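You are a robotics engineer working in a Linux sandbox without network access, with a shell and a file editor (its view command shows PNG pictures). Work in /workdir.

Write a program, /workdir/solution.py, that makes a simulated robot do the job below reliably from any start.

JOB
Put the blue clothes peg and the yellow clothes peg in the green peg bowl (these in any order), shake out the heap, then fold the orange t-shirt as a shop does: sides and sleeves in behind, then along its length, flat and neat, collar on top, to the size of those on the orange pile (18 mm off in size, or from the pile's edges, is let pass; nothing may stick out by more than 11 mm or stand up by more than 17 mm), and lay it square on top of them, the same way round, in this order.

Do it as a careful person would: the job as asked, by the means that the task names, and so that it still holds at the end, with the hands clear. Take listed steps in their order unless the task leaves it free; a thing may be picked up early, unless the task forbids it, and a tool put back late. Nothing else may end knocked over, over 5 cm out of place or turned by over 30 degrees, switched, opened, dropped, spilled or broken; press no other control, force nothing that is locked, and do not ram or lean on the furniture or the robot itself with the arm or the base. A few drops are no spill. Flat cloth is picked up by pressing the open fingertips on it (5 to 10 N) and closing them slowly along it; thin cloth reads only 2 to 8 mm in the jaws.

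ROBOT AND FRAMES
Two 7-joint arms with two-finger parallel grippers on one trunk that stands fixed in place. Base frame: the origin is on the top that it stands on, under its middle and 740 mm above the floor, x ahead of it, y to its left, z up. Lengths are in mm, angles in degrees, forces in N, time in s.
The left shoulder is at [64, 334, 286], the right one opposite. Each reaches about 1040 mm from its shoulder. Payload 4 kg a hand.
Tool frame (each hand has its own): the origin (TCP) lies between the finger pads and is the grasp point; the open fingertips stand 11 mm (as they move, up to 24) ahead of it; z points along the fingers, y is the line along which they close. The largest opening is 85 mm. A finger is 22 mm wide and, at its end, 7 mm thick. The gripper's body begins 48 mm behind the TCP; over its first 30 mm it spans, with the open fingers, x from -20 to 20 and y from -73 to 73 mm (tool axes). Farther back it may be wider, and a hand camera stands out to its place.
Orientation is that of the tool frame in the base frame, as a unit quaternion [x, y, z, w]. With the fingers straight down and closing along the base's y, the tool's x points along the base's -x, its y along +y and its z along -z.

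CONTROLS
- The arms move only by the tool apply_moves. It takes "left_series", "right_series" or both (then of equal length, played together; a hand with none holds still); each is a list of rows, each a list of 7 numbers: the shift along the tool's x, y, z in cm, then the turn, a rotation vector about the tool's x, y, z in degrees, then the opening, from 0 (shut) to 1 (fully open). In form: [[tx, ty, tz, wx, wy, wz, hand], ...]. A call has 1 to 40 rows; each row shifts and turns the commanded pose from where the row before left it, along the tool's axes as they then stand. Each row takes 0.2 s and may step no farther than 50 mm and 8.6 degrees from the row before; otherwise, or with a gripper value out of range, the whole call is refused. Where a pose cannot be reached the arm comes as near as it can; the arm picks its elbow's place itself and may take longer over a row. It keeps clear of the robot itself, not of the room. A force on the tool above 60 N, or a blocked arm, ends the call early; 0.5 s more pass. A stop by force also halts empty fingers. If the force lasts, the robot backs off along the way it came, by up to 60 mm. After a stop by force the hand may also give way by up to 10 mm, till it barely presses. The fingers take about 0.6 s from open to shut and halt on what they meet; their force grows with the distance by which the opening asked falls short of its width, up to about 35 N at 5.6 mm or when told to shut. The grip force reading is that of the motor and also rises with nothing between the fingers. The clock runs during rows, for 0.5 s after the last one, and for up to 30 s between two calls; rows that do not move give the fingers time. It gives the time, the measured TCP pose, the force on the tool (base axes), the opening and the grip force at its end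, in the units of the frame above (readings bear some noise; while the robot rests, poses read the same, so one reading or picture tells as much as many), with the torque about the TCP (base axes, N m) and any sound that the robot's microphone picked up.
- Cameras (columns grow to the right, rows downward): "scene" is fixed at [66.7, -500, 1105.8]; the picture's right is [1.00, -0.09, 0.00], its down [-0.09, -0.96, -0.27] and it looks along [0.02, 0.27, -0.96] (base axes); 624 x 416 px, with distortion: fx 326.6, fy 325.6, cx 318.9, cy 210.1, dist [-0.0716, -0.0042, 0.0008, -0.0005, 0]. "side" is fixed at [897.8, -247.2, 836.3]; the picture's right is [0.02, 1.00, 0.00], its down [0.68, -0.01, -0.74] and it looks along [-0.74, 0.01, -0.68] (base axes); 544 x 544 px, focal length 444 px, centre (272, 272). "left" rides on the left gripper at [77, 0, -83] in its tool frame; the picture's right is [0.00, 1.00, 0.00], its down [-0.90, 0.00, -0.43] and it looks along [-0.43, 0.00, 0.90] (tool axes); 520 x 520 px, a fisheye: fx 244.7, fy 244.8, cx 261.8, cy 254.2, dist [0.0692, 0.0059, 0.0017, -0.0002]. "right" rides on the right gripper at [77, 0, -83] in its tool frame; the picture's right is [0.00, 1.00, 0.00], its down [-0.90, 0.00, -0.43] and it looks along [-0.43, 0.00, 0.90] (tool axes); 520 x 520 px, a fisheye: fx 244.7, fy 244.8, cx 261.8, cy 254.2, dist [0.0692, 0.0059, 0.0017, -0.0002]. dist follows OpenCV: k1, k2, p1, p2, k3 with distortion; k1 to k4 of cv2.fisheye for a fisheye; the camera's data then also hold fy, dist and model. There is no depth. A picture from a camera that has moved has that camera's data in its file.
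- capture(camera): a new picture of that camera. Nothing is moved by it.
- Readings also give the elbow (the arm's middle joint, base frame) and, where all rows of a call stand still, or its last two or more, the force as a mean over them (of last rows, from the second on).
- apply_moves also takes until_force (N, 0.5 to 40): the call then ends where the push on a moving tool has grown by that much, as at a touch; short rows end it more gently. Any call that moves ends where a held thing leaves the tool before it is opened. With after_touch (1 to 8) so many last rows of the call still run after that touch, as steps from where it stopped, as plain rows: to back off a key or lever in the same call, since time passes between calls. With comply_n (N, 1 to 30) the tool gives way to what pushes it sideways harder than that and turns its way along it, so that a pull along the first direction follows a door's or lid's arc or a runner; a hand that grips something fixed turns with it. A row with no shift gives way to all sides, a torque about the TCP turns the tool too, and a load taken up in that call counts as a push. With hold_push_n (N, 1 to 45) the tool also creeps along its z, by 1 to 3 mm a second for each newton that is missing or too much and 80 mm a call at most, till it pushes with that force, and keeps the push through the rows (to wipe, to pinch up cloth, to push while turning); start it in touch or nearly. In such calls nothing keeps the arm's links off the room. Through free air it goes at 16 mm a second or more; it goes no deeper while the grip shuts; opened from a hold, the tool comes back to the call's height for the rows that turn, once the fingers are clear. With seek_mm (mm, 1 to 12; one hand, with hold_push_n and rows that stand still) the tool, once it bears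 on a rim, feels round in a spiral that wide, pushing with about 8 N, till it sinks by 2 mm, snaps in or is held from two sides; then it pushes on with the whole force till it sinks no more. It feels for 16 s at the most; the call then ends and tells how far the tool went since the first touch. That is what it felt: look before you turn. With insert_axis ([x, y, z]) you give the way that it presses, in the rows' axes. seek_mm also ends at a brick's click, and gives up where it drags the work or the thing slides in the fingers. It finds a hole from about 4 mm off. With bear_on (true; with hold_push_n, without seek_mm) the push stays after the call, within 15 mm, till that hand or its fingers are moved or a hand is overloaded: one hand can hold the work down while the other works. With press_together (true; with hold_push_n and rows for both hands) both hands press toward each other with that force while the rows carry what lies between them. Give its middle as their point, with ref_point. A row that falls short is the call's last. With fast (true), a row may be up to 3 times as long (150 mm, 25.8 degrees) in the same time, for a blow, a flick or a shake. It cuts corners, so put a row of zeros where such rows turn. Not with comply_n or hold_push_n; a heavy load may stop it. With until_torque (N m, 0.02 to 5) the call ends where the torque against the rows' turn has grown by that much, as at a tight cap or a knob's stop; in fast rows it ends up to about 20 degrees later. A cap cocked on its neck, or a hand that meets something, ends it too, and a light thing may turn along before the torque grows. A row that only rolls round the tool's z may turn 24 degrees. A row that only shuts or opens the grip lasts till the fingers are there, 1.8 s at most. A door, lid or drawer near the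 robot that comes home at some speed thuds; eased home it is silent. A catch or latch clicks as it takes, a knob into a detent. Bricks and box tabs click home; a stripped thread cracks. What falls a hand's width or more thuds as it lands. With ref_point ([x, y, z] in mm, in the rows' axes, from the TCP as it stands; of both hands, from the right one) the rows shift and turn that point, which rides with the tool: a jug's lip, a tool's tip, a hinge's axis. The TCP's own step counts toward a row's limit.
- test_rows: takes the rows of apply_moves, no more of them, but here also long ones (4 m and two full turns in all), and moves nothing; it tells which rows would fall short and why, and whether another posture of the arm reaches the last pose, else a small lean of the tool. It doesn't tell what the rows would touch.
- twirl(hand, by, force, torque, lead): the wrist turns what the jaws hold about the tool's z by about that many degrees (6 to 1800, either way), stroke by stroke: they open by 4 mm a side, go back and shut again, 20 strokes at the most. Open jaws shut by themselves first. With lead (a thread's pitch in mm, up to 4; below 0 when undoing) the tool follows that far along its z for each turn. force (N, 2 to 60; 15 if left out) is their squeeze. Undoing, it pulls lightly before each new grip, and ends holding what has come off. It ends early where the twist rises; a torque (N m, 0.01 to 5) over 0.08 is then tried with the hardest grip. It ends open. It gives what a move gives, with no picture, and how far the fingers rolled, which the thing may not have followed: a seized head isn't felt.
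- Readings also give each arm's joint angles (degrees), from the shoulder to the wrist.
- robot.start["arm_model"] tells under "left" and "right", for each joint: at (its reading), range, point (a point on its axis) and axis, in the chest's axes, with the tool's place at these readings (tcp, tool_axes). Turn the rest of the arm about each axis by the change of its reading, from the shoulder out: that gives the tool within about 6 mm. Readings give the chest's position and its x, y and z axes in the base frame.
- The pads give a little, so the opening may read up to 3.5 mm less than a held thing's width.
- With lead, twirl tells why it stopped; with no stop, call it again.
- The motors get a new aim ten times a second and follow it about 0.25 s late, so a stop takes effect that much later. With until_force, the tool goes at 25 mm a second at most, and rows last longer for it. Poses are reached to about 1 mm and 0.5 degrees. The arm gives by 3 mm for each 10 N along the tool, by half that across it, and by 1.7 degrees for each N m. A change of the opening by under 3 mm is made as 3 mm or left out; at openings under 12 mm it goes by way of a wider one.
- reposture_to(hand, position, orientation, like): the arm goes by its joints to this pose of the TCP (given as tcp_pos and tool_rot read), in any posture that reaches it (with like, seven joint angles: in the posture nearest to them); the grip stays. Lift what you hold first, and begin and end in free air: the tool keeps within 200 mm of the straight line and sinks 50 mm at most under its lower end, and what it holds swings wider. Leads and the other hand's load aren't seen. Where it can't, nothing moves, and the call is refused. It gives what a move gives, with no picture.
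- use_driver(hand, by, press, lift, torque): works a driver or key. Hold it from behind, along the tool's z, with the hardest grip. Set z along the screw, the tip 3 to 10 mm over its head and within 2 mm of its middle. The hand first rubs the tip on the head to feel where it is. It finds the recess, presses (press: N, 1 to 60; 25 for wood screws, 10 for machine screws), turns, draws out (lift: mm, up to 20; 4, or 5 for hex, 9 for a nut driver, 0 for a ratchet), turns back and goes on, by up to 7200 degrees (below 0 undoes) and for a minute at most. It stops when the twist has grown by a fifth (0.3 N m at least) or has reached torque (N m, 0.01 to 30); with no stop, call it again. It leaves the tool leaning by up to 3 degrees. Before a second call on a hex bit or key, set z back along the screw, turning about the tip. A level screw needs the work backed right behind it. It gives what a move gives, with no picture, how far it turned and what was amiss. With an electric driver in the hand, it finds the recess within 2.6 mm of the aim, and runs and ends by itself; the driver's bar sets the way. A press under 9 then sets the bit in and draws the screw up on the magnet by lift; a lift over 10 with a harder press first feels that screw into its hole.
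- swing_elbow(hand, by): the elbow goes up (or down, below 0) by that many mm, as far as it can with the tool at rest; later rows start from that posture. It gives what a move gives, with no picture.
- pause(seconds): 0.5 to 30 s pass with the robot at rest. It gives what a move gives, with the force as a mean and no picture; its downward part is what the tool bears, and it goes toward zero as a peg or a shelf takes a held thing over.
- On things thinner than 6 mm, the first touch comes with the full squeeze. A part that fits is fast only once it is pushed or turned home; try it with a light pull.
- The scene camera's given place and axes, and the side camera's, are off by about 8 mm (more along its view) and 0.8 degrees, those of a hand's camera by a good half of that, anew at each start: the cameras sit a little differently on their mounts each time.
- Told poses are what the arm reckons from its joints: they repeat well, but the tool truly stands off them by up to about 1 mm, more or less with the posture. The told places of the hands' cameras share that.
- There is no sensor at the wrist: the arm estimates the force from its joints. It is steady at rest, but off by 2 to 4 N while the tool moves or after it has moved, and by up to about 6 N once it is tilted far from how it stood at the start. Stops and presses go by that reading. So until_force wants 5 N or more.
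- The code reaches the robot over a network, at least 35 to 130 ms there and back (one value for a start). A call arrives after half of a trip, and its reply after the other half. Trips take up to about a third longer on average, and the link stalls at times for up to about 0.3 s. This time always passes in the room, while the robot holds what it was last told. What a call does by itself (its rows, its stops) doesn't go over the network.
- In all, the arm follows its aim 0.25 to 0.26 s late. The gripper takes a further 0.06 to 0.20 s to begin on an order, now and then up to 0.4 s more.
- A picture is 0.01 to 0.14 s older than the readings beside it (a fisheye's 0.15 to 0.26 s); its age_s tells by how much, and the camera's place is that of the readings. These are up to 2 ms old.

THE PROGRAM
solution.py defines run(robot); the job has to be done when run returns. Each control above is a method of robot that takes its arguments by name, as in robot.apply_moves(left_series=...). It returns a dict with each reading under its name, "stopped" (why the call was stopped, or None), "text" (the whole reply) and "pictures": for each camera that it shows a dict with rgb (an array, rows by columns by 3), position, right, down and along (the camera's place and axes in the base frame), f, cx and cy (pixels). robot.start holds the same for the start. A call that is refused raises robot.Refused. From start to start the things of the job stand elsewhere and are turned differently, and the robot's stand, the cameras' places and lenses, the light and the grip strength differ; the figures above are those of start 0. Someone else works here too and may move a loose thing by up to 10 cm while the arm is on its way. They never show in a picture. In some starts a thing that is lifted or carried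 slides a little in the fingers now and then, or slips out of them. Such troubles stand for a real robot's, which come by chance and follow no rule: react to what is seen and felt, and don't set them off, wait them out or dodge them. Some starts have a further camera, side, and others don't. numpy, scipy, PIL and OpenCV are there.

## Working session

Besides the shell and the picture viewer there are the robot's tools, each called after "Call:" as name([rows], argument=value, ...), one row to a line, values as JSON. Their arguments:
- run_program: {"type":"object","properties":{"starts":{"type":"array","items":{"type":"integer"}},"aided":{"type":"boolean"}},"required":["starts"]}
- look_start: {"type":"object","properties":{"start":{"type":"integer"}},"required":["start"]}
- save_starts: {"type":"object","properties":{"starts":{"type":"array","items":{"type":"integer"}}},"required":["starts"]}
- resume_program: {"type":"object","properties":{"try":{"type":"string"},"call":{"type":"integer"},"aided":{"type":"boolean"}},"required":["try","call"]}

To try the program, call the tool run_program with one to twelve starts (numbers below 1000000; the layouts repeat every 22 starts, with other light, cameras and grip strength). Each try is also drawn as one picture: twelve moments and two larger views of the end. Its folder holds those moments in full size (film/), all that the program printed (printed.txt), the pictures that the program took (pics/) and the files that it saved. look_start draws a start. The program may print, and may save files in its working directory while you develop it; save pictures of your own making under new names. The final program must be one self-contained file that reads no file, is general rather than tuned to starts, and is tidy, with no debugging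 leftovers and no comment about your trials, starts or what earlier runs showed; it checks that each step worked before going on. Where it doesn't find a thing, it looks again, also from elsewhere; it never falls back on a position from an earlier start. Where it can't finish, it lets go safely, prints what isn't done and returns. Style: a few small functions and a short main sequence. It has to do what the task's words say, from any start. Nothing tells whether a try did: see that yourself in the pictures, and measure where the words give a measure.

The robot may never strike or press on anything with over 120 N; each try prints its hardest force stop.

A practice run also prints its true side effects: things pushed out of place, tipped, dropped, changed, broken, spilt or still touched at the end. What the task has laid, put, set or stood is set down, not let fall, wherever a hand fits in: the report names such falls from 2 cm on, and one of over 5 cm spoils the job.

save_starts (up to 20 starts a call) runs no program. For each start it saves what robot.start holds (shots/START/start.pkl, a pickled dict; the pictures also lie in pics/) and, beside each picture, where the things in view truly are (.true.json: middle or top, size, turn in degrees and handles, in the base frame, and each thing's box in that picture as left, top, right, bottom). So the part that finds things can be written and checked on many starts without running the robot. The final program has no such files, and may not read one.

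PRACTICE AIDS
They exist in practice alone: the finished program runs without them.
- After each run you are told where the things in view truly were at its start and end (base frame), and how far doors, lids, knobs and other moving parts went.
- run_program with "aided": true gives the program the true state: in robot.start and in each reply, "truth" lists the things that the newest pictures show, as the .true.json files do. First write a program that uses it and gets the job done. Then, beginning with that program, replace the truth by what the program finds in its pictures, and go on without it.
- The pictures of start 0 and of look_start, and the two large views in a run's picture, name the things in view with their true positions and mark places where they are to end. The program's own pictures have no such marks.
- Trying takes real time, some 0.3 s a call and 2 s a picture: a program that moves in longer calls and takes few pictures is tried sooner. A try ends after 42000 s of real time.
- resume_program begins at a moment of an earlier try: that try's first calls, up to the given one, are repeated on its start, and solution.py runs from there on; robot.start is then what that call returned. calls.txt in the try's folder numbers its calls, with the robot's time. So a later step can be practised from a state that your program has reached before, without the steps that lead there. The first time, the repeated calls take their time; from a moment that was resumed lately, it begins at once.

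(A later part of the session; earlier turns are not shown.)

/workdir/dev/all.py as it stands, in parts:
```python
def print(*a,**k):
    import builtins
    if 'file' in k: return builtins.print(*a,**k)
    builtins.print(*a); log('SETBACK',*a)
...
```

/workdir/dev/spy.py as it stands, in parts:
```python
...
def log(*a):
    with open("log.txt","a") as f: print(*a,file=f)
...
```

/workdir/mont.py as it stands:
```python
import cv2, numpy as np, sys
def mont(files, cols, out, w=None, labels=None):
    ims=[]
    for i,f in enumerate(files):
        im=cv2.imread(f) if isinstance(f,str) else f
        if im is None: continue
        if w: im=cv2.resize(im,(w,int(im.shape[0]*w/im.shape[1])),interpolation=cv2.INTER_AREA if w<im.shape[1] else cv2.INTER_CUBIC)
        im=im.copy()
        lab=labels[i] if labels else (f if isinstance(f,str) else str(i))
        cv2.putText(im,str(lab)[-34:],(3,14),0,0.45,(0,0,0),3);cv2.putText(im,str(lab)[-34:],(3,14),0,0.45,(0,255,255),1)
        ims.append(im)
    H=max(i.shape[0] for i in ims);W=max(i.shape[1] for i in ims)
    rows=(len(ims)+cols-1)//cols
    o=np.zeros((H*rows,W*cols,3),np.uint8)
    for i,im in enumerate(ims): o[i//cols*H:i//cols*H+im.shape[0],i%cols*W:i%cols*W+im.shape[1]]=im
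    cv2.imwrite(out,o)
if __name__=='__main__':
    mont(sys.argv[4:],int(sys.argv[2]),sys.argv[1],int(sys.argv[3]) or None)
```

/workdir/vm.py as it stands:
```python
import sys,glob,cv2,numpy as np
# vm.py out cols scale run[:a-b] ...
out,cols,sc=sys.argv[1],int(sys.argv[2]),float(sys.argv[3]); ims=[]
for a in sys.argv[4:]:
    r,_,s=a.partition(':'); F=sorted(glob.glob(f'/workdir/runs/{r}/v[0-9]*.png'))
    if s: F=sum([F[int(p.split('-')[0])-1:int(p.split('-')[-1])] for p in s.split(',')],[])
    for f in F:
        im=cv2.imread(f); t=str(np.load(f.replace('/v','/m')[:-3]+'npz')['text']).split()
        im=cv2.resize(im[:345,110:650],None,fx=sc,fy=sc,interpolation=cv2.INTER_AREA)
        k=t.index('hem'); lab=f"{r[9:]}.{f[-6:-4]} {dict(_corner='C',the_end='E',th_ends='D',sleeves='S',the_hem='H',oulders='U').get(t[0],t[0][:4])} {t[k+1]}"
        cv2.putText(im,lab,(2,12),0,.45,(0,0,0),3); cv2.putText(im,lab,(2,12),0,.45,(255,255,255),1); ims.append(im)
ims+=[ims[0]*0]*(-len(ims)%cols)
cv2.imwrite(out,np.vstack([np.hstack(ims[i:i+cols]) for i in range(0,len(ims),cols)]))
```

View /tmp/a.png

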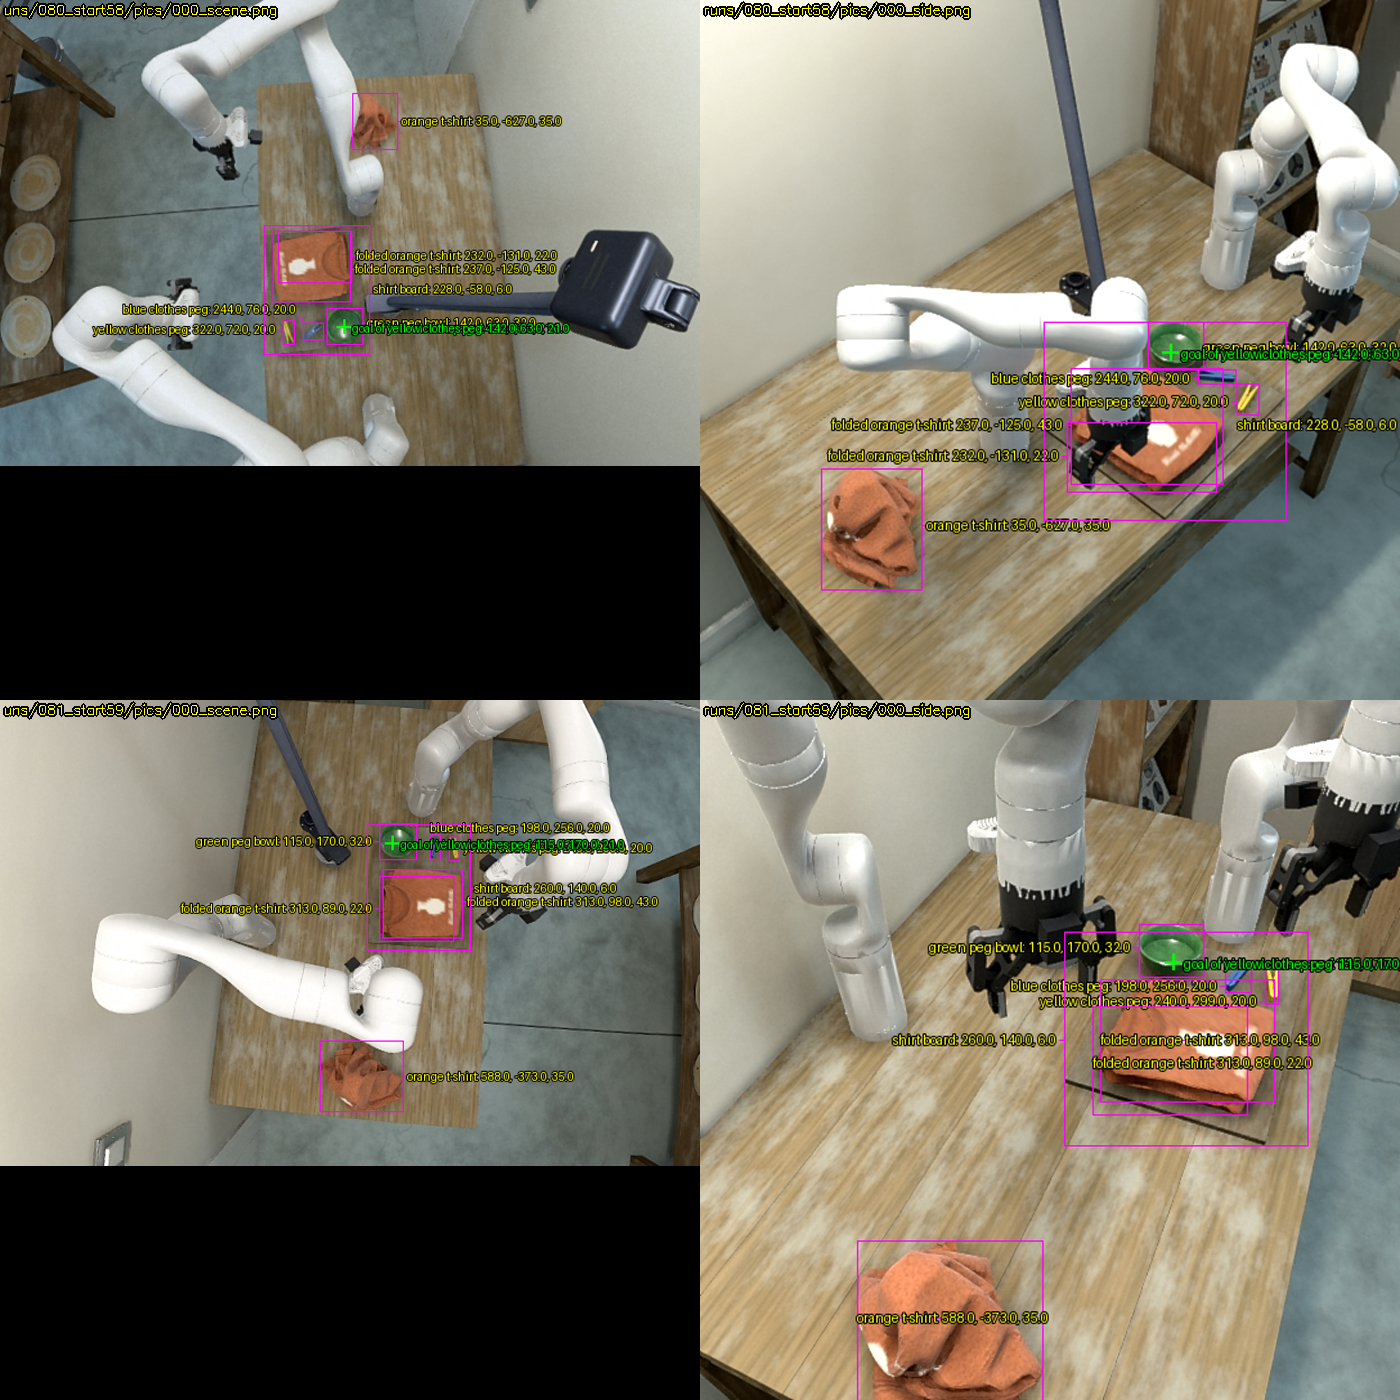

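View /tmp/b.png

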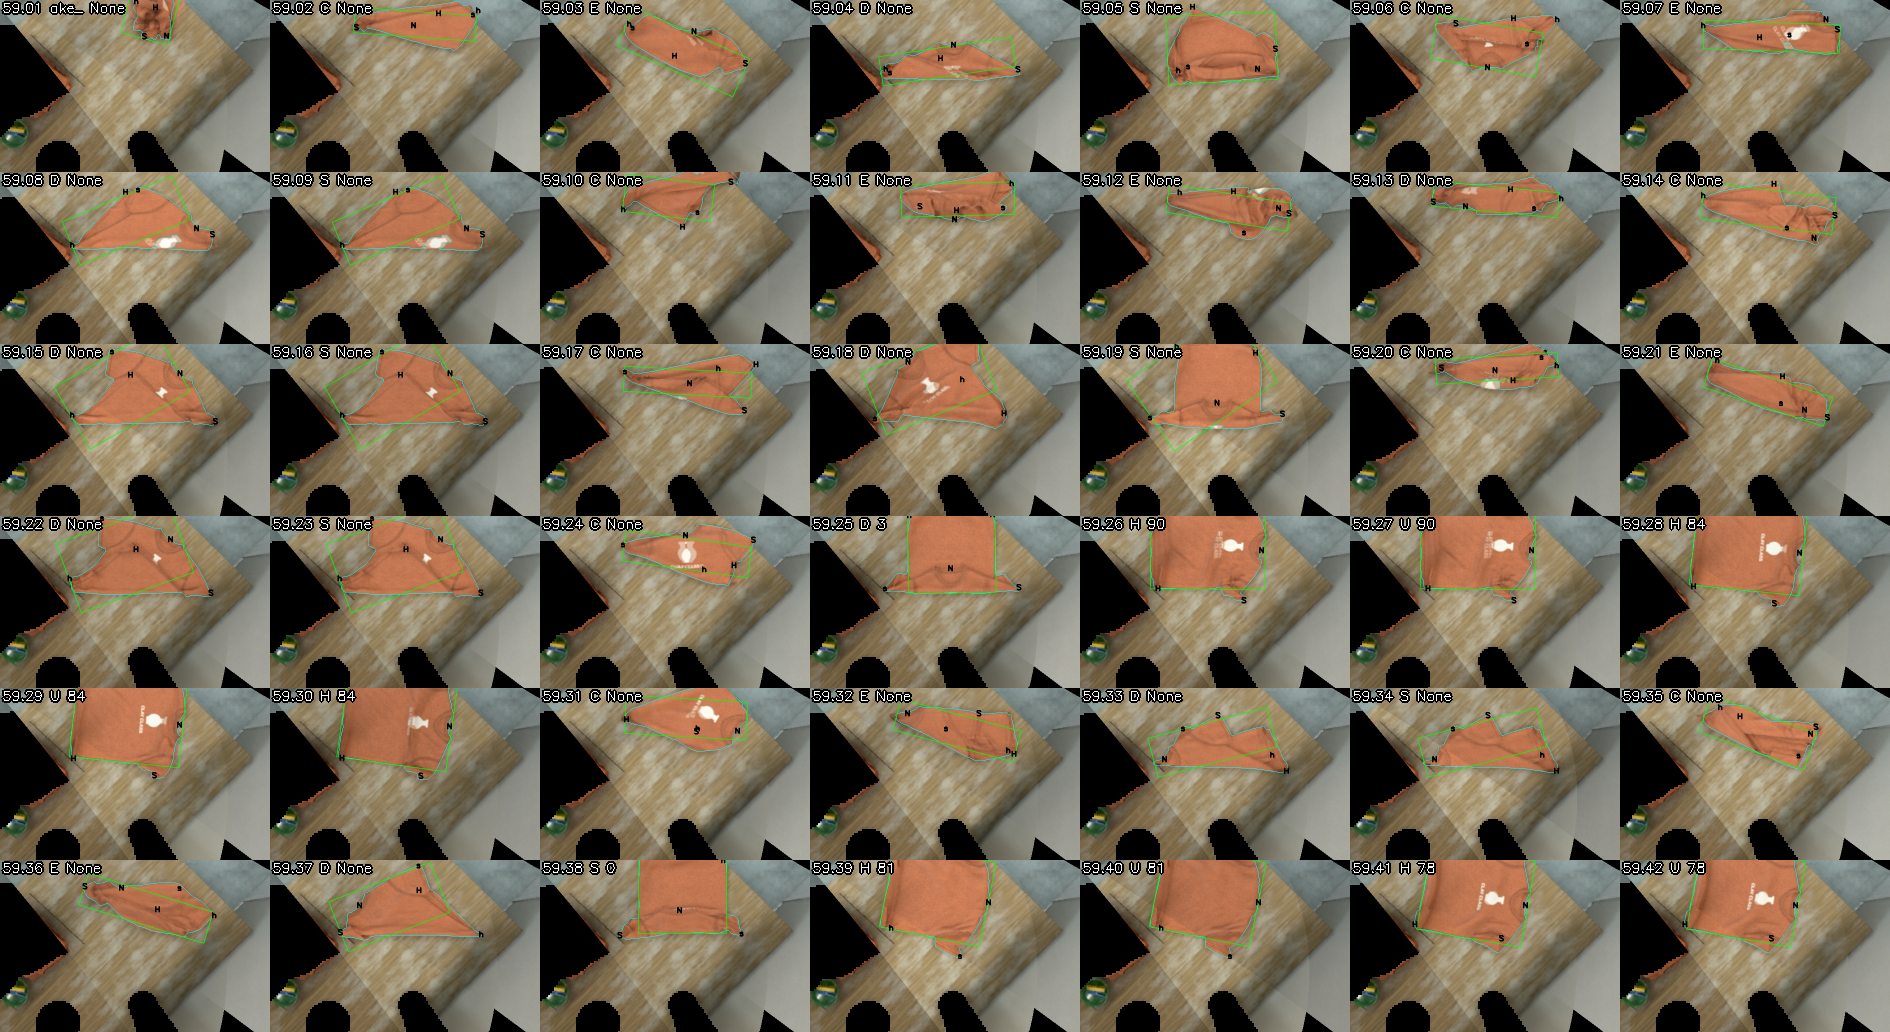

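```bash
cd /workdir && python3 vm.py /tmp/b.png 7 .5 079_start58:1-49; tail -30 runs/079_start58/log.txt | cut -c1-260; cat runs/079_start58/printed.txt
```

```text
1936 [3746|18636] apply   R[410,-228,230] o50.5 F[2,-1,0] q[14,13,-2,107,0,60,-97]
      T [[417,155,3],[93,133,7],[66,-225,13],[416,-123,-174]] neck [343,-274,2] open 0.79 top 23.0 C[[425,168],[100,148],[58,-220],[401,-278]]
   plan left room 1.00 way [] of 1 cpu 0.01
   plan right room 1.00 way [] of 1 cpu 0.01
1937 [3750|18640] repos   L[279,430,400] o49.5 F[-1,0,0] q[-16,-5,5,95,2,98,-3]
      T [[417,155,3],[93,133,7],[66,-225,13],[417,-123,-174]] neck [343,-274,2] open 0.79 top 23.0 C[[425,168],[100,148],[58,-220],[401,-278]]
1938 [3751|18641] apply   L[279,430,400] o49.5 F[0,0,0] q[-16,-5,6,94,2,98,-3]
1939 [3757|18644] repos   R[287,104,400] o50.2 F[1,0,0] q[60,15,-3,73,1,79,0]
1940 [3758|18644] apply   R[287,102,400] o50.5 F[2,-1,0] q[60,15,-3,73,1,80,0]
1941 [3759|18645] pause  
1942 [3759|18646] captu left 
1943 [3759|18646] captu right 
1944 [3759|18647] captu scene 
STEP push_board
   plan right room 1.00 way [] of 1 cpu 0.01
   plan left room -1.93 way [] of 4 cpu 0.13
   plan left room 1.00 way [] of 1 cpu 0.01
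   plan right room 1.00 way [] of 4 cpu 0.17
   plan left room 1.00 way [] of 1 cpu 0.01
1945 [3761|18649] apply   L[370,413,400] o49.5 F[-2,0,-1] q[-13,1,3,88,0,91,0]
1946 [3764|18650] apply   R[283,361,173] o85.1 F[2,-2,-1] q[73,59,-5,37,10,75,13]
1947 [3766|18651] apply   R[284,364,51] o87.5 F[1,-5,18] q[69,69,-9,36,6,69,17]
1948 [3768|18653] apply   L[369,414,399] o49.5 F[-1,0,1] q[-13,1,3,89,0,90,1]
1949 [3771|18656] apply   R[282,361,212] o50.5 F[0,-2,0] q[67,55,-11,39,5,74,17]
SETBACK Not done: the shirt is not folded neatly on the pile (a move fell short).
   TRUE blue clothes peg [221, 496, 27] -92.0 14
   TRUE green peg bowl [231, 496, 32] 88.0 0
   TRUE yellow clothes peg [245, 496, 28] 86.0 26
   TRUE folded orange t-shirt [321, 309, 43] 93.0 0
   TRUE shirt board [316, 371, 6] 91.0 0
Folding anew: the shirt does not lie square on the pile
Folding anew: a side has not folded in neatly
Folding anew: the front of the shirt lies askew or in a pleat
Not done: the shirt is not folded neatly on the pile (a move fell short).
```

View /tmp/b.png

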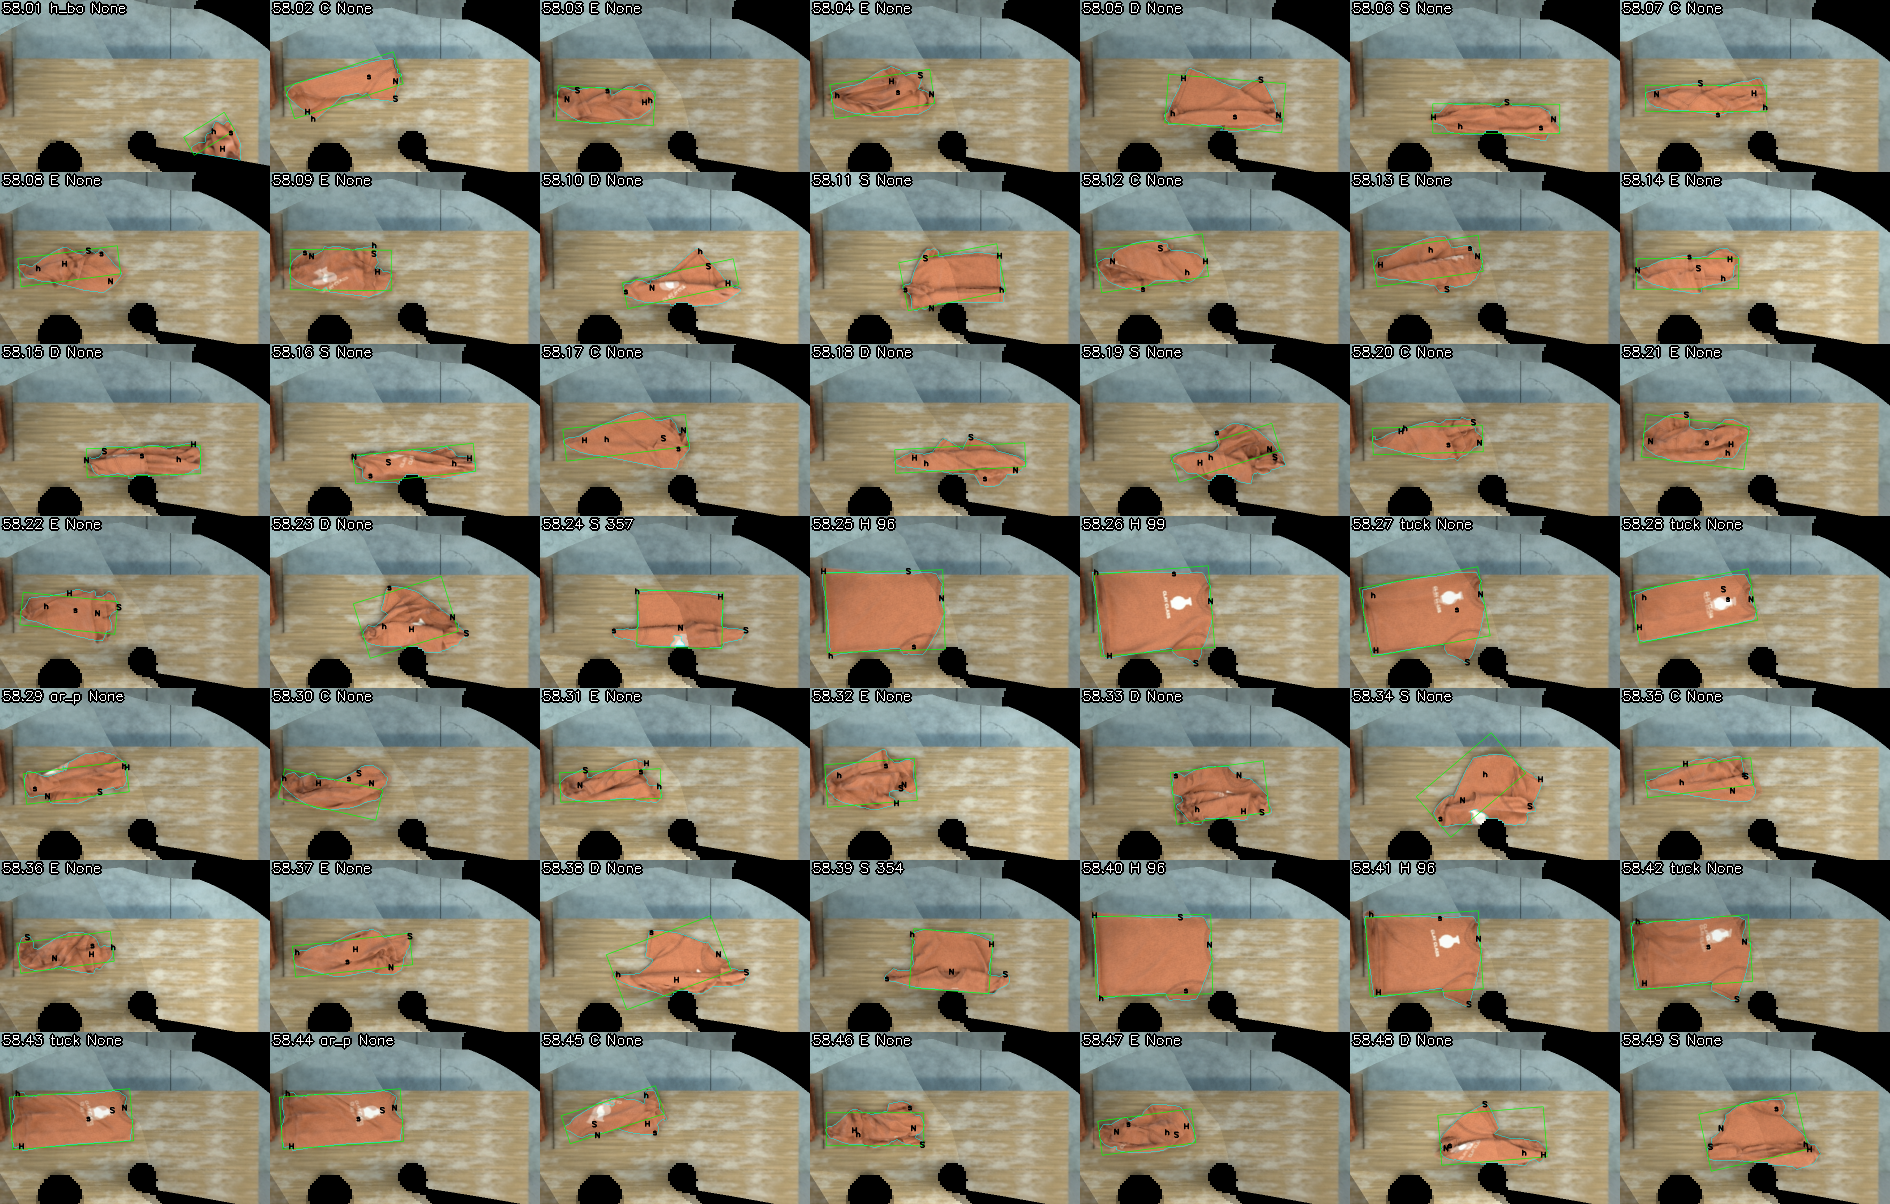

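```bash
cd /workdir && ls runs/079_start58 | grep -v '^[mv][0-9]'; ls runs/079_start58/pics | wc -l; grep -n "STEP lay_on\|STEP neaten\|SETBACK" runs/079_start58/log.txt; n=$(grep -n "STEP lay_on" runs/079_start58/log.txt | head -1 | cut -d: -f1); sed -n "$((n-22)),$((n+62))p" runs/079_start58/log.txt | grep -v "plan \|captu" | cut -c1-220
```

```text
bench.json
calls.txt
caps.jsonl
end1.png
end2.png
end3.png
film
film.png
log.txt
mounts.json
pics
printed.txt
solution.py
table.json
texts.txt
638
1209:STEP lay_on_pile
1234:STEP neaten
1244:SETBACK Folding anew: the shirt does not lie square on the pile
1839:SETBACK Folding anew: a side has not folded in neatly
2550:STEP lay_on_pile
2577:STEP neaten
2587:SETBACK Folding anew: the front of the shirt lies askew or in a pleat
3746:SETBACK Not done: the shirt is not folded neatly on the pile (a move fell short).
      T [[316,143,4],[189,167,2],[345,-174,5],[305,-195,15]] neck [302,-285,3] open 0.51 top 27.0 C[[405,-263],[322,177],[143,175],[238,-306]]
618 [1194|6945] apply   L[136,140,207] o50.5 F[0,-1,1] q[51,-4,-18,130,0,56,10] R[219,-274,205] o50.5 F[3,-1,0] q[36,-3,11,132,4,62,72]
      T [[315,142,4],[193,161,2],[346,-174,5],[308,-194,15]] neck [307,-284,3] open 0.51 top 27.0 C[[407,-263],[321,176],[141,164],[228,-298]]
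619 [1196|6946] apply   L[228,67,400] o50.5 F[0,0,0] q[45,2,-12,88,0,92,0]
620 [1199|6948] apply   R[300,-369,400] o50.5 F[0,0,1] q[14,-5,22,94,1,98,-2]
621 [1200|6948] pause  
SHIRT None [279, -56, 0] ax-79.2 [482, 210] print 5320.0 [103, -10]
625 [1205|6954] repos   L[280,430,400] o50.5 F[0,-2,-1] q[-17,-5,5,94,2,98,-3]
626 [1206|6954] apply   L[280,430,400] o50.5 F[1,-2,-1] q[-17,-5,5,95,2,97,-3]
627 [1210|6956] apply   R[287,101,399] o50.5 F[2,-2,0] q[53,15,-13,74,4,79,-3]
628 [1211|6957] pause  
   > find_pile [323, 309, 47] ax2.6 [231, 209]
STEP lay_on_pile
632 [1217|6965] apply   R[336,-41,192] o50.5 F[2,-2,-1] q[40,28,-1,94,-7,70,-26]
633 [1223|6969] repos   L[222,-67,190] o50.5 F[0,0,-1] q[66,24,-16,102,24,58,-106]
634 [1224|6969] apply   L[222,-66,190] o50.5 F[0,0,-1] q[66,24,-16,102,24,58,-106]
635 [1226|6970] apply   L[221,-66,91] o50.5 F[0,0,-1] q[69,34,-13,109,32,43,-115] R[337,-43,90] o50.5 F[1,-2,0] q[39,37,-2,101,-7,55,-24]
636 [1226|6973] apply   L[223,-67,29] o50.5 F[-1,-1,0] q[72,41,-8,111,36,33,-121] R[338,-42,30] o50.5 F[2,-2,-1] q[40,43,-2,103,-8,46,-24]
      T [[315,142,4],[193,161,2],[346,-174,5],[308,-194,15]] neck [307,-284,3] open 0.51 top 27.0 C[[408,-263],[321,176],[141,164],[228,-298]]
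637 [1227|6980] apply   L[223,-67,28] o50.5 F[-1,0,3] q[73,41,-7,111,37,33,-121] R[338,-43,27] o50.5 F[1,-1,3] q[39,44,-2,103,-8,46,-23]
638 [1228|6987] apply   L[223,-67,27] o50.8 F[-3,1,6] q[73,41,-7,111,37,33,-121] R[338,-43,26] o50.8 F[0,-2,6] q[39,44,-2,103,-8,45,-23]
639 [1230|7008] apply   L[223,-69,30] o6.9 F[-2,-1,9] q[73,41,-7,111,36,34,-121] R[339,-41,29] o7.6 F[2,0,9] q[40,43,-2,103,-8,46,-23]
      T [[319,123,4],[197,141,2],[346,-160,5],[307,-180,14]] neck [305,-268,3] open 0.47 top 29.0 C[[409,-241],[324,156],[147,143],[234,-284]]
640 [1235|7072] apply   L[354,12,326] o5.9 F[-2,-1,2] q[-15,28,-60,91,-10,68,45] R[361,-120,326] o3.6 F[3,0,2] q[25,16,20,94,-33,90,-91]
      T [[341,-169,92],[356,-30,89],[350,-88,150],[357,-80,123]] neck [306,-44,93] open 0.1 top 326.0 C[[382,-150],[358,39],[290,30],[296,-150]]
641 [1238|7100] swing   L[353,12,326] o5.9 F[0,-1,0] q[10,18,-20,92,-28,74,62]
      T [[343,-170,93],[357,-31,89],[351,-89,150],[359,-81,123]] neck [311,-44,93] open 0.1 top 326.0 C[[384,-151],[358,39],[291,30],[296,-148]]
642 [1243|7156] apply   L[429,379,90] o5.9 F[-2,-2,1] q[-11,44,6,92,-12,72,106] R[437,249,88] o4.0 F[1,-1,2] q[46,69,10,37,-41,83,-124]
      T [[232,166,35],[211,339,70],[272,266,63],[237,270,62]] neck [205,333,70] open 0.29 top 92.0 C[[430,218],[418,420],[201,406],[232,166]]
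643 [1246|7172] apply   L[444,378,268] o50.5 F[0,-1,1] q[-10,32,7,77,-11,98,101] R[451,250,266] o50.2 F[2,-2,0] q[45,55,10,36,-40,87,-124]
      T [[233,167,33],[211,339,69],[272,265,63],[238,269,62]] neck [205,333,68] open 0.3 top 91.0 C[[443,227],[423,419],[201,406],[233,167]]
STEP neaten
644 [1251|7175] apply   R[286,99,399] o50.2 F[1,-1,1] q[58,14,-6,75,2,78,-1]
645 [1255|7177] apply   L[281,429,402] o50.5 F[0,-1,1] q[-2,-5,18,94,3,98,-4]
646 [1256|7178] pause  
   > find_pile [324, 307, 78] ax96.5 [222, 235]
SETBACK Folding anew: the shirt does not lie square on the pile
650 [1259|7182] apply   L[281,429,402] o50.5 F[0,-1,1] q[-2,-5,18,94,3,98,-4]
651 [1260|7183] apply   R[286,99,399] o50.2 F[1,-1,0] q[58,14,-6,75,2,78,-1]
STEP clear_pile
652 [1261|7184] apply   R[287,102,400] o50.2 F[1,-3,1] q[58,15,-6,74,1,79,-1]
653 [1262|7184] apply   L[280,428,400] o50.5 F[2,-1,-1] q[-2,-5,18,95,3,98,-4]
654 [1263|7185] pause  
RELIEF 712 [68, 69, 75, 86, 87, 87] [296, 329, 87]
METRIC  fold [[117, -89], [108, 104]] w 193 loose [[-95, -138], [-115, 102]] w 240 hem [[-95, -138], [-108, 35]] neck [-115, 29] top 91.0
658 [1270|7192] repos   R[369,-413,399] o50.2 F[2,-2,2] q[-1,0,15,89,0,90,1]
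659 [1271|7192] apply   R[369,-413,400] o50.2 F[2,0,1] q[-1,1,14,89,0,91,0]
660 [1275|7195] repos   L[242,231,245] o50.5 F[1,0,1] q[13,-6,-11,125,-3,65,65]
661 [1276|7195] apply   L[242,231,245] o45.2 F[0,0,-1] q[13,-7,-11,125,-4,65,65]
662 [1278|7196] apply   L[242,231,145] o45.2 F[-1,0,2] q[14,6,-12,138,-1,41,62]
663 [1279|7200] apply   L[241,225,84] o45.2 F[-3,-2,1] q[45,21,1,139,18,32,28]
      T [[233,167,33],[211,339,69],[272,265,63],[238,269,61]] neck [205,333,68] open 0.3 top 90.0 C[[442,227],[423,419],[201,406],[233,167]]
664 [1280|7213] apply   L[241,225,81] o45.2 F[0,0,6] q[45,21,2,140,18,30,27]
      T [[232,167,34],[211,339,69],[272,265,62],[237,269,60]] neck [205,332,68] open 0.3 top 90.0 C[[442,227],[423,419],[201,406],[232,167]]
```

```bash
cd /workdir && cat off.py; n=$(grep -n "STEP by_the_end" runs/079_start58/log.txt | head -1 | cut -d: -f1); sed -n "$((n)),$((n+42))p" runs/079_start58/log.txt | grep -v "captu\|  T " | cut -c1-200; n=$(grep -n "STEP by_a_corner" runs/079_start43/log.txt | head -1 | cut -d: -f1); sed -n "$((n)),$((n+42))p" runs/079_start43/log.txt | grep -v "captu\|  T " | cut -c1-200
```

```text
import pickle,glob,time
for f in sorted(glob.glob('/workdir/src/*.py')): exec(open(f).read())
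class Fake:
    Refused=KeyError
    def __init__(s,n=0): s.start=pickle.load(open(f'/workdir/shots/{n}/start.pkl','rb'))
def I(v): return np.round(np.asarray(v,float)).astype(int).tolist()
import cam, json, os
from mont import mont
def views(run,mounts=None,sel=slice(None),side=False):
    d=f'/workdir/runs/{run}'; n=int(run.split('start')[1])
    if mounts is None:
        mounts={c:np.zeros(6) for c in ('left','right','scene','side')}
        if os.path.exists(d+'/mounts.json'): mounts.update({k:np.array(v) for k,v in json.load(open(d+'/mounts.json')).items()})
    rig=Rig(Fake(n%22)); caps=[json.loads(l) for l in open(d+'/caps.jsonl')]
    F=sorted(glob.glob(d+'/pics/*.png')); k=len(F)-len(caps); out=[]
    for i,f in list(enumerate(F))[sel]:
        c=f[:-4].split('_')[-1]
        if c=='side' and not side: continue
        if i>=k: rig.state=caps[i-k]
        v=View(cam.load(f),c,mounts,rig.body(c)); v.file=f; v.state=rig.state; out.append(v)
    return out
def px(p): return (int(round(GRID.shape[1]-1-(p[1]-GRID[0,0,1])/CELL)),int(round(GRID.shape[0]-1-(p[0]-GRID[0,0,0])/CELL)))
def poly(im,P,col=(0,255,0),closed=True): cv2.polylines(im,[np.array([px(p) for p in P])],closed,col,1,cv2.LINE_AA)
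def edge(im,m,col=(255,255,0)): im[show(m&~ndimage.binary_erosion(m))]=col
def show(im):  # x up, y left
    return np.ascontiguousarray(im[::-1,::-1])
def rgbtop(v,z=0):
    c,s=v.top(z); return show((np.clip(np.exp(c)-4,0,255)*s[...,None]).astype(np.uint8)[...,::-1])
def grey(a,lo,hi): return show(cv2.cvtColor(np.clip((np.nan_to_num(a,nan=lo)-lo)/(hi-lo)*255,0,255).astype(np.uint8),cv2.COLOR_GRAY2BGR))
class Mock(Fake):
    """kinematics only"""
    def __init__(s,n=0):
        Fake.__init__(s,n); s.s={k:v for k,v in s.start.items() if k!='pictures'}; s.s['stopped']=None; s.rig=Rig(s); s.t=0
    def put(s,h,q):
        p,R,_,_=s.rig.chain[h].place(q); s.s=dict(s.s); s.s[h+'_tcp_pos']=p[0].tolist(); s.s[h+'_tool_rot']=Rotation.from_matrix(R[0]).as_quat().tolist(); s.s[h+'_joint angles']=np.degrees(q[0]).tolist()
    def apply_moves(s,**k):
        for h in HANDS:
            if h+'_series' in k:
                s.rig.state=s.s; p,R,q=s.rig.pos(h),s.rig.rot(h),s.rig.joints(h)
                for r in k[h+'_series'][:2 if 'until_force' in k and len(k)>2 else None]:
                    p=p+R@vec(*r[:3])*10; R=R@Rotation.from_rotvec(np.radians(r[3:6])).as_matrix(); q,_=s.rig.chain[h].solve(q,p,R,5)
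                s.put(h,q); s.s[h+'_opening']=max(r[6]*85,3); n=len(k[h+'_series'])
        s.t+=n*.2+.5; return s.s
    def reposture_to(s,hand,position,orientation,like): s.put(hand,np.radians([like])); s.t+=6; return s.s
    def swing_elbow(s,hand,by): print('(swing)',end=''); return s.s
    def pause(s,seconds): return s.s
def why(rig,hand,plan,others=None):
    ch=rig.chain[hand]
    if plan.posture is None: print('   no posture'); return
    q=plan.posture[None]; pos,rot=sampled(plan.way); out=[]
    for k in range(len(pos)):
        q,m=ch.solve(q,pos[k],rot[k],3); o=None if others is None else others[min(k,len(others)-1)]
        out.append((rig.room(hand,q,o)[0][0] if m[0]<6 else -m[0]/20,k/8,m[0],rig.room(hand,q,None)[0][0],I(np.degrees(q[0])),I(pos[k]),I(100*rot[k][:,2])))
    w=min(out); print('   %s room %.2f at leg %.2f miss %.0f alone %.2f q%s p%s z%s'%(hand,*w))
_begin=Rig.begin
VERB=[0.5]
def begin_v(self,plans):
    for h,p in plans.items():
        if p.room<VERB[0]: why(self,h,p,plans[OTHER[h]].track if len(plans)>1 else self.standing(OTHER[h]))
    return _begin(self,plans)
Rig.begin=begin_v
def mock(n=0):
    rig=Rig(Mock(n)); rig.stand_aside('right'); rig.stand_aside('left'); return rig
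def attempt_(name,f,*a):
    rig=a[0]; t=rig.robot.t; c=time.time(); print(name)
    try: f(*a); print('  ok sim %.1f cpu %.1f'%(rig.robot.t-t,time.time()-c))
    except Setback as e: print('  SETBACK',e)
STEP by_the_end
   plan right room 1.00 way [] of 1 cpu 0.01
   plan left room 0.86 way [] of 8 cpu 0.69
   plan left room 1.00 way [] of 1 cpu 0.01
   plan right room 0.48 way [] of 8 cpu 0.54
   plan right room 1.00 way [] of 1 cpu 0.01
108 [203|556] apply   R[369,-413,401] o50.2 F[0,-1,0] q[-16,1,0,88,0,91,0]
109 [207|559] apply   L[340,-268,193] o45.2 F[0,-1,-1] q[54,55,-30,46,23,80,10]
110 [209|560] apply   L[337,-271,91] o45.2 F[1,0,-2] q[55,63,-29,48,27,74,8]
111 [210|568] apply   L[338,-272,31] o45.2 F[0,0,-2] q[55,67,-28,50,28,68,8]
112 [212|590] apply   L[339,-272,27] o45.2 F[-1,0,3] q[55,67,-28,50,28,68,8]
113 [213|614] apply   L[338,-272,30] o8.9 F[0,0,3] q[55,67,-28,50,28,69,8]
114 [216|671] apply   L[277,-113,647] o6.9 F[-1,-1,0] q[30,14,-40,39,-3,95,-7]
115 [220|727] apply   L[276,-111,649] o6.9 F[0,-1,-1] q[30,14,-39,38,-3,96,-7]
116 [222|758] apply   L[285,-205,471] o6.9 F[0,-2,-1] q[20,13,-46,83,-10,46,2]
117 [225|817] apply   L[259,124,40] o6.3 F[0,-4,2] q[36,30,-12,135,22,17,-8]
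118 [228|848] apply   L[259,121,220] o50.2 F[0,0,-1] q[22,5,-26,120,3,56,10]
   plan left room 1.00 way [] of 1 cpu 0.01
   plan right room 1.00 way [] of 1 cpu 0.01
119 [229|849] apply   L[227,67,400] o50.2 F[0,2,-1] q[28,2,-31,88,1,92,-1]
120 [230|850] apply   R[299,-368,400] o50.2 F[1,-3,0] q[-13,-4,-3,94,-1,98,1]
121 [232|851] pause  
SHIRT None [216, -23, 0] ax-93.3 [388, 137] print 0.0 
STEP by_the_end
   plan right room 1.00 way [] of 1 cpu 0.01
   plan left room 1.00 way [] of 8 cpu 0.77
   plan left room 1.00 way [] of 1 cpu 0.01
   plan right room 0.14 way [] of 8 cpu 0.54
   plan right room 1.00 way [] of 1 cpu 0.01
125 [235|857] apply   R[369,-413,401] o50.2 F[2,-2,0] q[-15,1,0,88,0,91,0]
126 [238|859] apply   L[252,-206,190] o43.9 F[-2,0,-1] q[54,45,-33,68,23,74,0]
127 [240|860] apply   L[251,-206,93] o43.9 F[0,-2,0] q[54,51,-31,76,28,60,-4]
STEP by_a_corner
   plan right room 1.00 way [] of 1 cpu 0.01
   plan left room -1.74 way [] of 8 cpu 0.86
   plan left room 1.00 way [] of 1 cpu 0.01
   plan right room 0.67 way [] of 8 cpu 0.55
   plan left room 1.00 way [] of 1 cpu 0.01
85 [150|153] apply   L[369,411,400] o85.3 F[0,0,-1] q[-12,1,3,89,0,91,0]
86 [156|157] repos   R[102,-467,191] o85.3 F[0,0,1] q[-54,-1,26,135,-3,62,1]
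87 [158|158] apply   R[101,-466,191] o45.4 F[0,0,2] q[-54,-1,26,135,-3,62,1]
88 [159|163] apply   R[102,-469,90] o45.4 F[0,1,1] q[-58,24,24,139,-13,43,13]
89 [160|182] apply   R[102,-470,29] o45.4 F[1,0,2] q[-64,38,18,139,-21,32,20]
90 [161|202] apply   R[103,-470,26] o45.7 F[1,0,5] q[-64,38,18,139,-22,31,21]
91 [162|235] apply   R[103,-471,28] o7.2 F[0,0,6] q[-63,38,18,139,-21,32,20]
92 [166|353] apply   R[330,-346,646] o4.7 F[1,-3,0] q[-10,-17,-37,75,40,100,34]
93 [170|427] apply   R[330,-345,645] o4.3 F[1,-3,1] q[-12,-18,-38,75,40,98,35]
94 [172|460] apply   R[342,-439,472] o4.3 F[0,-2,0] q[-12,-6,-27,96,39,95,43]
95 [175|540] apply   R[346,120,36] o4.3 F[0,-2,3] q[36,55,-39,86,40,54,-28]
96 [178|570] apply   R[346,119,223] o50.0 F[0,0,1] q[33,42,-47,74,30,76,-20]
   plan left room 1.00 way [] of 1 cpu 0.01
   plan right room 1.00 way [] of 1 cpu 0.01
97 [181|572] apply   R[302,-363,400] o50.0 F[0,0,2] q[-32,-5,-21,94,-1,97,3]
98 [184|574] apply   L[294,60,400] o85.3 F[1,0,1] q[24,9,-30,80,4,94,-4]
99 [185|575] pause  
SHIRT None [355, -98, 0] ax-90.7 [492, 90] print 0.0 
STEP by_both_ends
   plan left room 1.00 way [] of 2 cpu 0.19
   plan right room 0.82 way [] of 2 cpu 0.25
103 [190|582] apply   R[386,-333,193] o40.0 F[0,0,1] q[-23,13,-26,117,7,52,-93]
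104 [192|584] apply   L[353,136,193] o40.0 F[-1,0,0] q[10,16,-29,113,10,53,42]
105 [194|585] apply   L[353,138,93] o40.0 F[0,0,1] q[16,28,-23,121,19,35,34] R[385,-332,92] o40.0 F[0,-1,2] q[-16,25,-20,126,16,32,-101]
106 [195|593] apply   L[354,137,32] o40.0 F[0,0,0] q[21,36,-17,124,25,24,28] R[386,-332,32] o40.0 F[1,0,1] q[-11,34,-14,128,23,20,-109]
```

```bash
cd /workdir && cat > t32.py <<'E'
import re,glob,sys
for r in sorted(sum([glob.glob(f'runs/{p}*/log.txt') for p in sys.argv[1:]],[])):
    L=open(r).read().split('\n')
    for i,l in enumerate(L):
        if l=='STEP by_the_hem':
            blk=[]
            for m in L[i+1:]:
                if m.startswith('SHIRT'): break
                blk.append(m)
            two=[(j,re.match(r'(\d+) \[(\d+)\|.*L(\[.*?\]).*R(\[.*?\])',m)) for j,m in enumerate(blk) if ' L[' in m and ' R[' in m]
            if len(two)<6: continue
            (a,A),(b,Bm),(c,C)=two[-4:-1]
            nk=lambda j:re.search(r'T \[\[.*?\],\[.*?\],(.*)\] neck (\[.*?\])',blk[j+1])
            print(r[5:16],A[1],'L',Bm[3],'R',Bm[4],'dt',int(Bm[2])-int(A[2]),'neck',nk(a) and nk(a)[2],nk(b) and nk(b)[2],nk(c) and nk(c)[2],re.search(r'ax\S+ (\[.*?\])',m)[1])
E
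python3 t32.py 079 078_start3
```

```text
078_start31 158 L [178,-182,359] R [509,-186,360] dt 2 neck [338,-136,66] [339,-354,2] [335,-300,2] [478, 351]
078_start36 369 L [120,-192,361] R [444,-167,360] dt 2 neck [265,-167,99] [286,-313,2] [278,-271,2] [455, 325]
078_start36 405 L [119,-192,361] R [446,-167,361] dt 3 neck [296,-125,88] [310,-308,2] [307,-258,2] [454, 325]
078_start36 504 L [132,-191,360] R [433,-168,361] dt 2 neck [289,-148,111] [300,-275,2] [296,-251,2] [435, 322]
078_start36 528 L [127,-192,360] R [437,-168,360] dt 4 neck [291,-148,104] [298,-299,2] [289,-243,2] [432, 325]
078_start37 131 L [627,-435,349] R [312,-385,360] dt 4 neck [496,-380,67] [476,-510,4] [475,-509,4] [457, 349]
078_start37 156 L [620,-434,349] R [318,-387,360] dt 5 neck [475,-313,59] [457,-469,2] [450,-466,2] [426, 348]
078_start37 239 L [627,-436,349] R [310,-385,360] dt 5 neck [470,-357,64] [450,-486,2] [450,-486,2] [451, 350]
078_start37 263 L [630,-436,348] R [308,-384,360] dt 12 neck [476,-357,60] [457,-502,2] [457,-501,2] [444, 351]
078_start37 558 L [632,-435,348] R [308,-385,360] dt 3 neck [488,-386,61] [478,-485,2] [478,-484,2] [443, 327]
079_start27 176 L [166,-184,360] R [504,-184,361] dt 2 neck [327,-132,65] [324,-349,2] [327,-298,2] [471, 349]
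079_start32 161 L [179,-185,360] R [508,-185,360] dt 3 neck [321,-81,65] [323,-340,7] [329,-299,2] [474, 354]
079_start33 278 L [166,-181,360] R [505,-184,360] dt 2 neck [336,-83,72] [335,-346,2] [335,-294,2] [473, 346]
079_start33 301 L [169,-184,360] R [502,-184,362] dt 3 neck [324,-130,65] [334,-338,2] [327,-285,2] [480, 352]
079_start34 174 L [190,-180,360] R [496,-181,361] dt 2 neck [377,-144,79] [374,-347,2] [363,-289,2] [476, 344]
079_start34 196 L [180,-180,360] R [506,-183,361] dt 3 neck [348,-135,68] [341,-330,2] [344,-284,2] [480, 342]
079_start35 158 L [185,-179,361] R [503,-181,360] dt 2 neck [328,-130,63] [325,-340,2] [331,-294,2] [476, 352]
079_start38 139 L [185,-181,359] R [486,-184,360] dt 2 neck [348,-143,116] [349,-263,2] [350,-251,2] [443, 348]
079_start38 296 L [180,-182,361] R [492,-183,361] dt 2 neck [308,-129,61] [312,-354,2] [316,-295,2] [475, 343]
079_start39 157 L [177,-182,360] R [510,-184,361] dt 2 neck [346,-134,59] [344,-343,3] [350,-301,2] [483, 348]
079_start41 187 L [180,-182,360] R [507,-183,361] dt 2 neck [349,-132,68] [350,-350,3] [351,-292,2] [476, 351]
079_start41 333 L [177,-182,360] R [510,-184,362] dt 2 neck [379,-137,64] [384,-348,2] [375,-299,2] [477, 341]
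079_start43 156 L [180,-181,361] R [507,-183,361] dt 2 neck [335,-125,64] [336,-355,6] [332,-296,2] [473, 352]
079_start44 200 L [172,-182,360] R [499,-184,360] dt 2 neck [340,-97,74] [348,-341,2] [344,-294,2] [462, 346]
079_start44 223 L [174,-182,360] R [498,-184,360] dt 2 neck [304,-128,75] [307,-324,3] [312,-274,3] [456, 340]
079_start44 362 L [171,-182,361] R [501,-184,361] dt 2 neck [353,-143,75] [360,-353,4] [353,-295,3] [467, 344]
079_start44 386 L [169,-183,360] R [502,-184,360] dt 2 neck [305,-134,72] [313,-337,2] [311,-281,2] [475, 348]
079_start44 622 L [177,-183,360] R [494,-184,361] dt 2 neck [316,-137,63] [324,-355,2] [319,-301,2] [480, 346]
079_start58 558 L [119,-192,360] R [446,-166,360] dt 2 neck [294,-164,80] [319,-337,2] [310,-286,2] [473, 317]
079_start58 582 L [123,-191,359] R [442,-168,361] dt 5 neck [281,-161,67] [300,-304,2] [299,-281,2] [459, 328]
079_start58 889 L [120,-192,360] R [445,-169,361] dt 3 neck [278,-154,82] [307,-334,2] [300,-278,2] [465, 319]
079_start58 914 L [126,-192,360] R [439,-168,361] dt 4 neck [302,-146,70] [315,-313,3] [324,-273,2] [453, 313]
079_start58 1263 L [125,-192,360] R [440,-170,362] dt 3 neck [264,-158,98] [273,-310,2] [276,-269,2] [461, 323]
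079_start58 1286 L [128,-191,360] R [436,-168,362] dt 5 neck [294,-107,83] [312,-302,2] [306,-261,2] [461, 329]
079_start58 1655 L [119,-191,360] R [447,-166,360] dt 2 neck [442,-49,380] [446,-164,202] [430,35,-6] [285, 350]
079_start58 1749 L [137,-192,360] R [426,-169,360] dt 2 neck [313,-154,102] [333,-277,2] [330,-250,2] [437, 307]
079_start58 1891 L [117,-191,360] R [449,-167,361] dt 1 neck [301,-154,94] [316,-324,2] [316,-268,2] [466, 318]
079_start58 1915 L [118,-193,360] R [447,-167,361] dt 6 neck [304,-147,71] [318,-310,2] [325,-275,2] [468, 318]
079_start59 520 L [617,-430,348] R [332,-388,361] dt 4 neck [538,-343,86] [497,-480,2] [502,-485,2] [458, 344]
079_start59 551 L [630,-431,348] R [320,-385,361] dt 3 neck [518,-372,80] [491,-475,2] [492,-478,4] [441, 352]
079_start59 583 L [629,-431,346] R [319,-386,361] dt 4 neck [512,-370,87] [486,-476,5] [486,-477,6] [439, 354]
079_start59 754 L [623,-430,348] R [327,-386,360] dt 3 neck [493,-380,101] [486,-478,2] [472,-473,2] [409, 343]
079_start59 786 L [626,-431,348] R [322,-385,360] dt 5 neck [482,-369,117] [467,-466,2] [458,-463,2] [421, 350]
```

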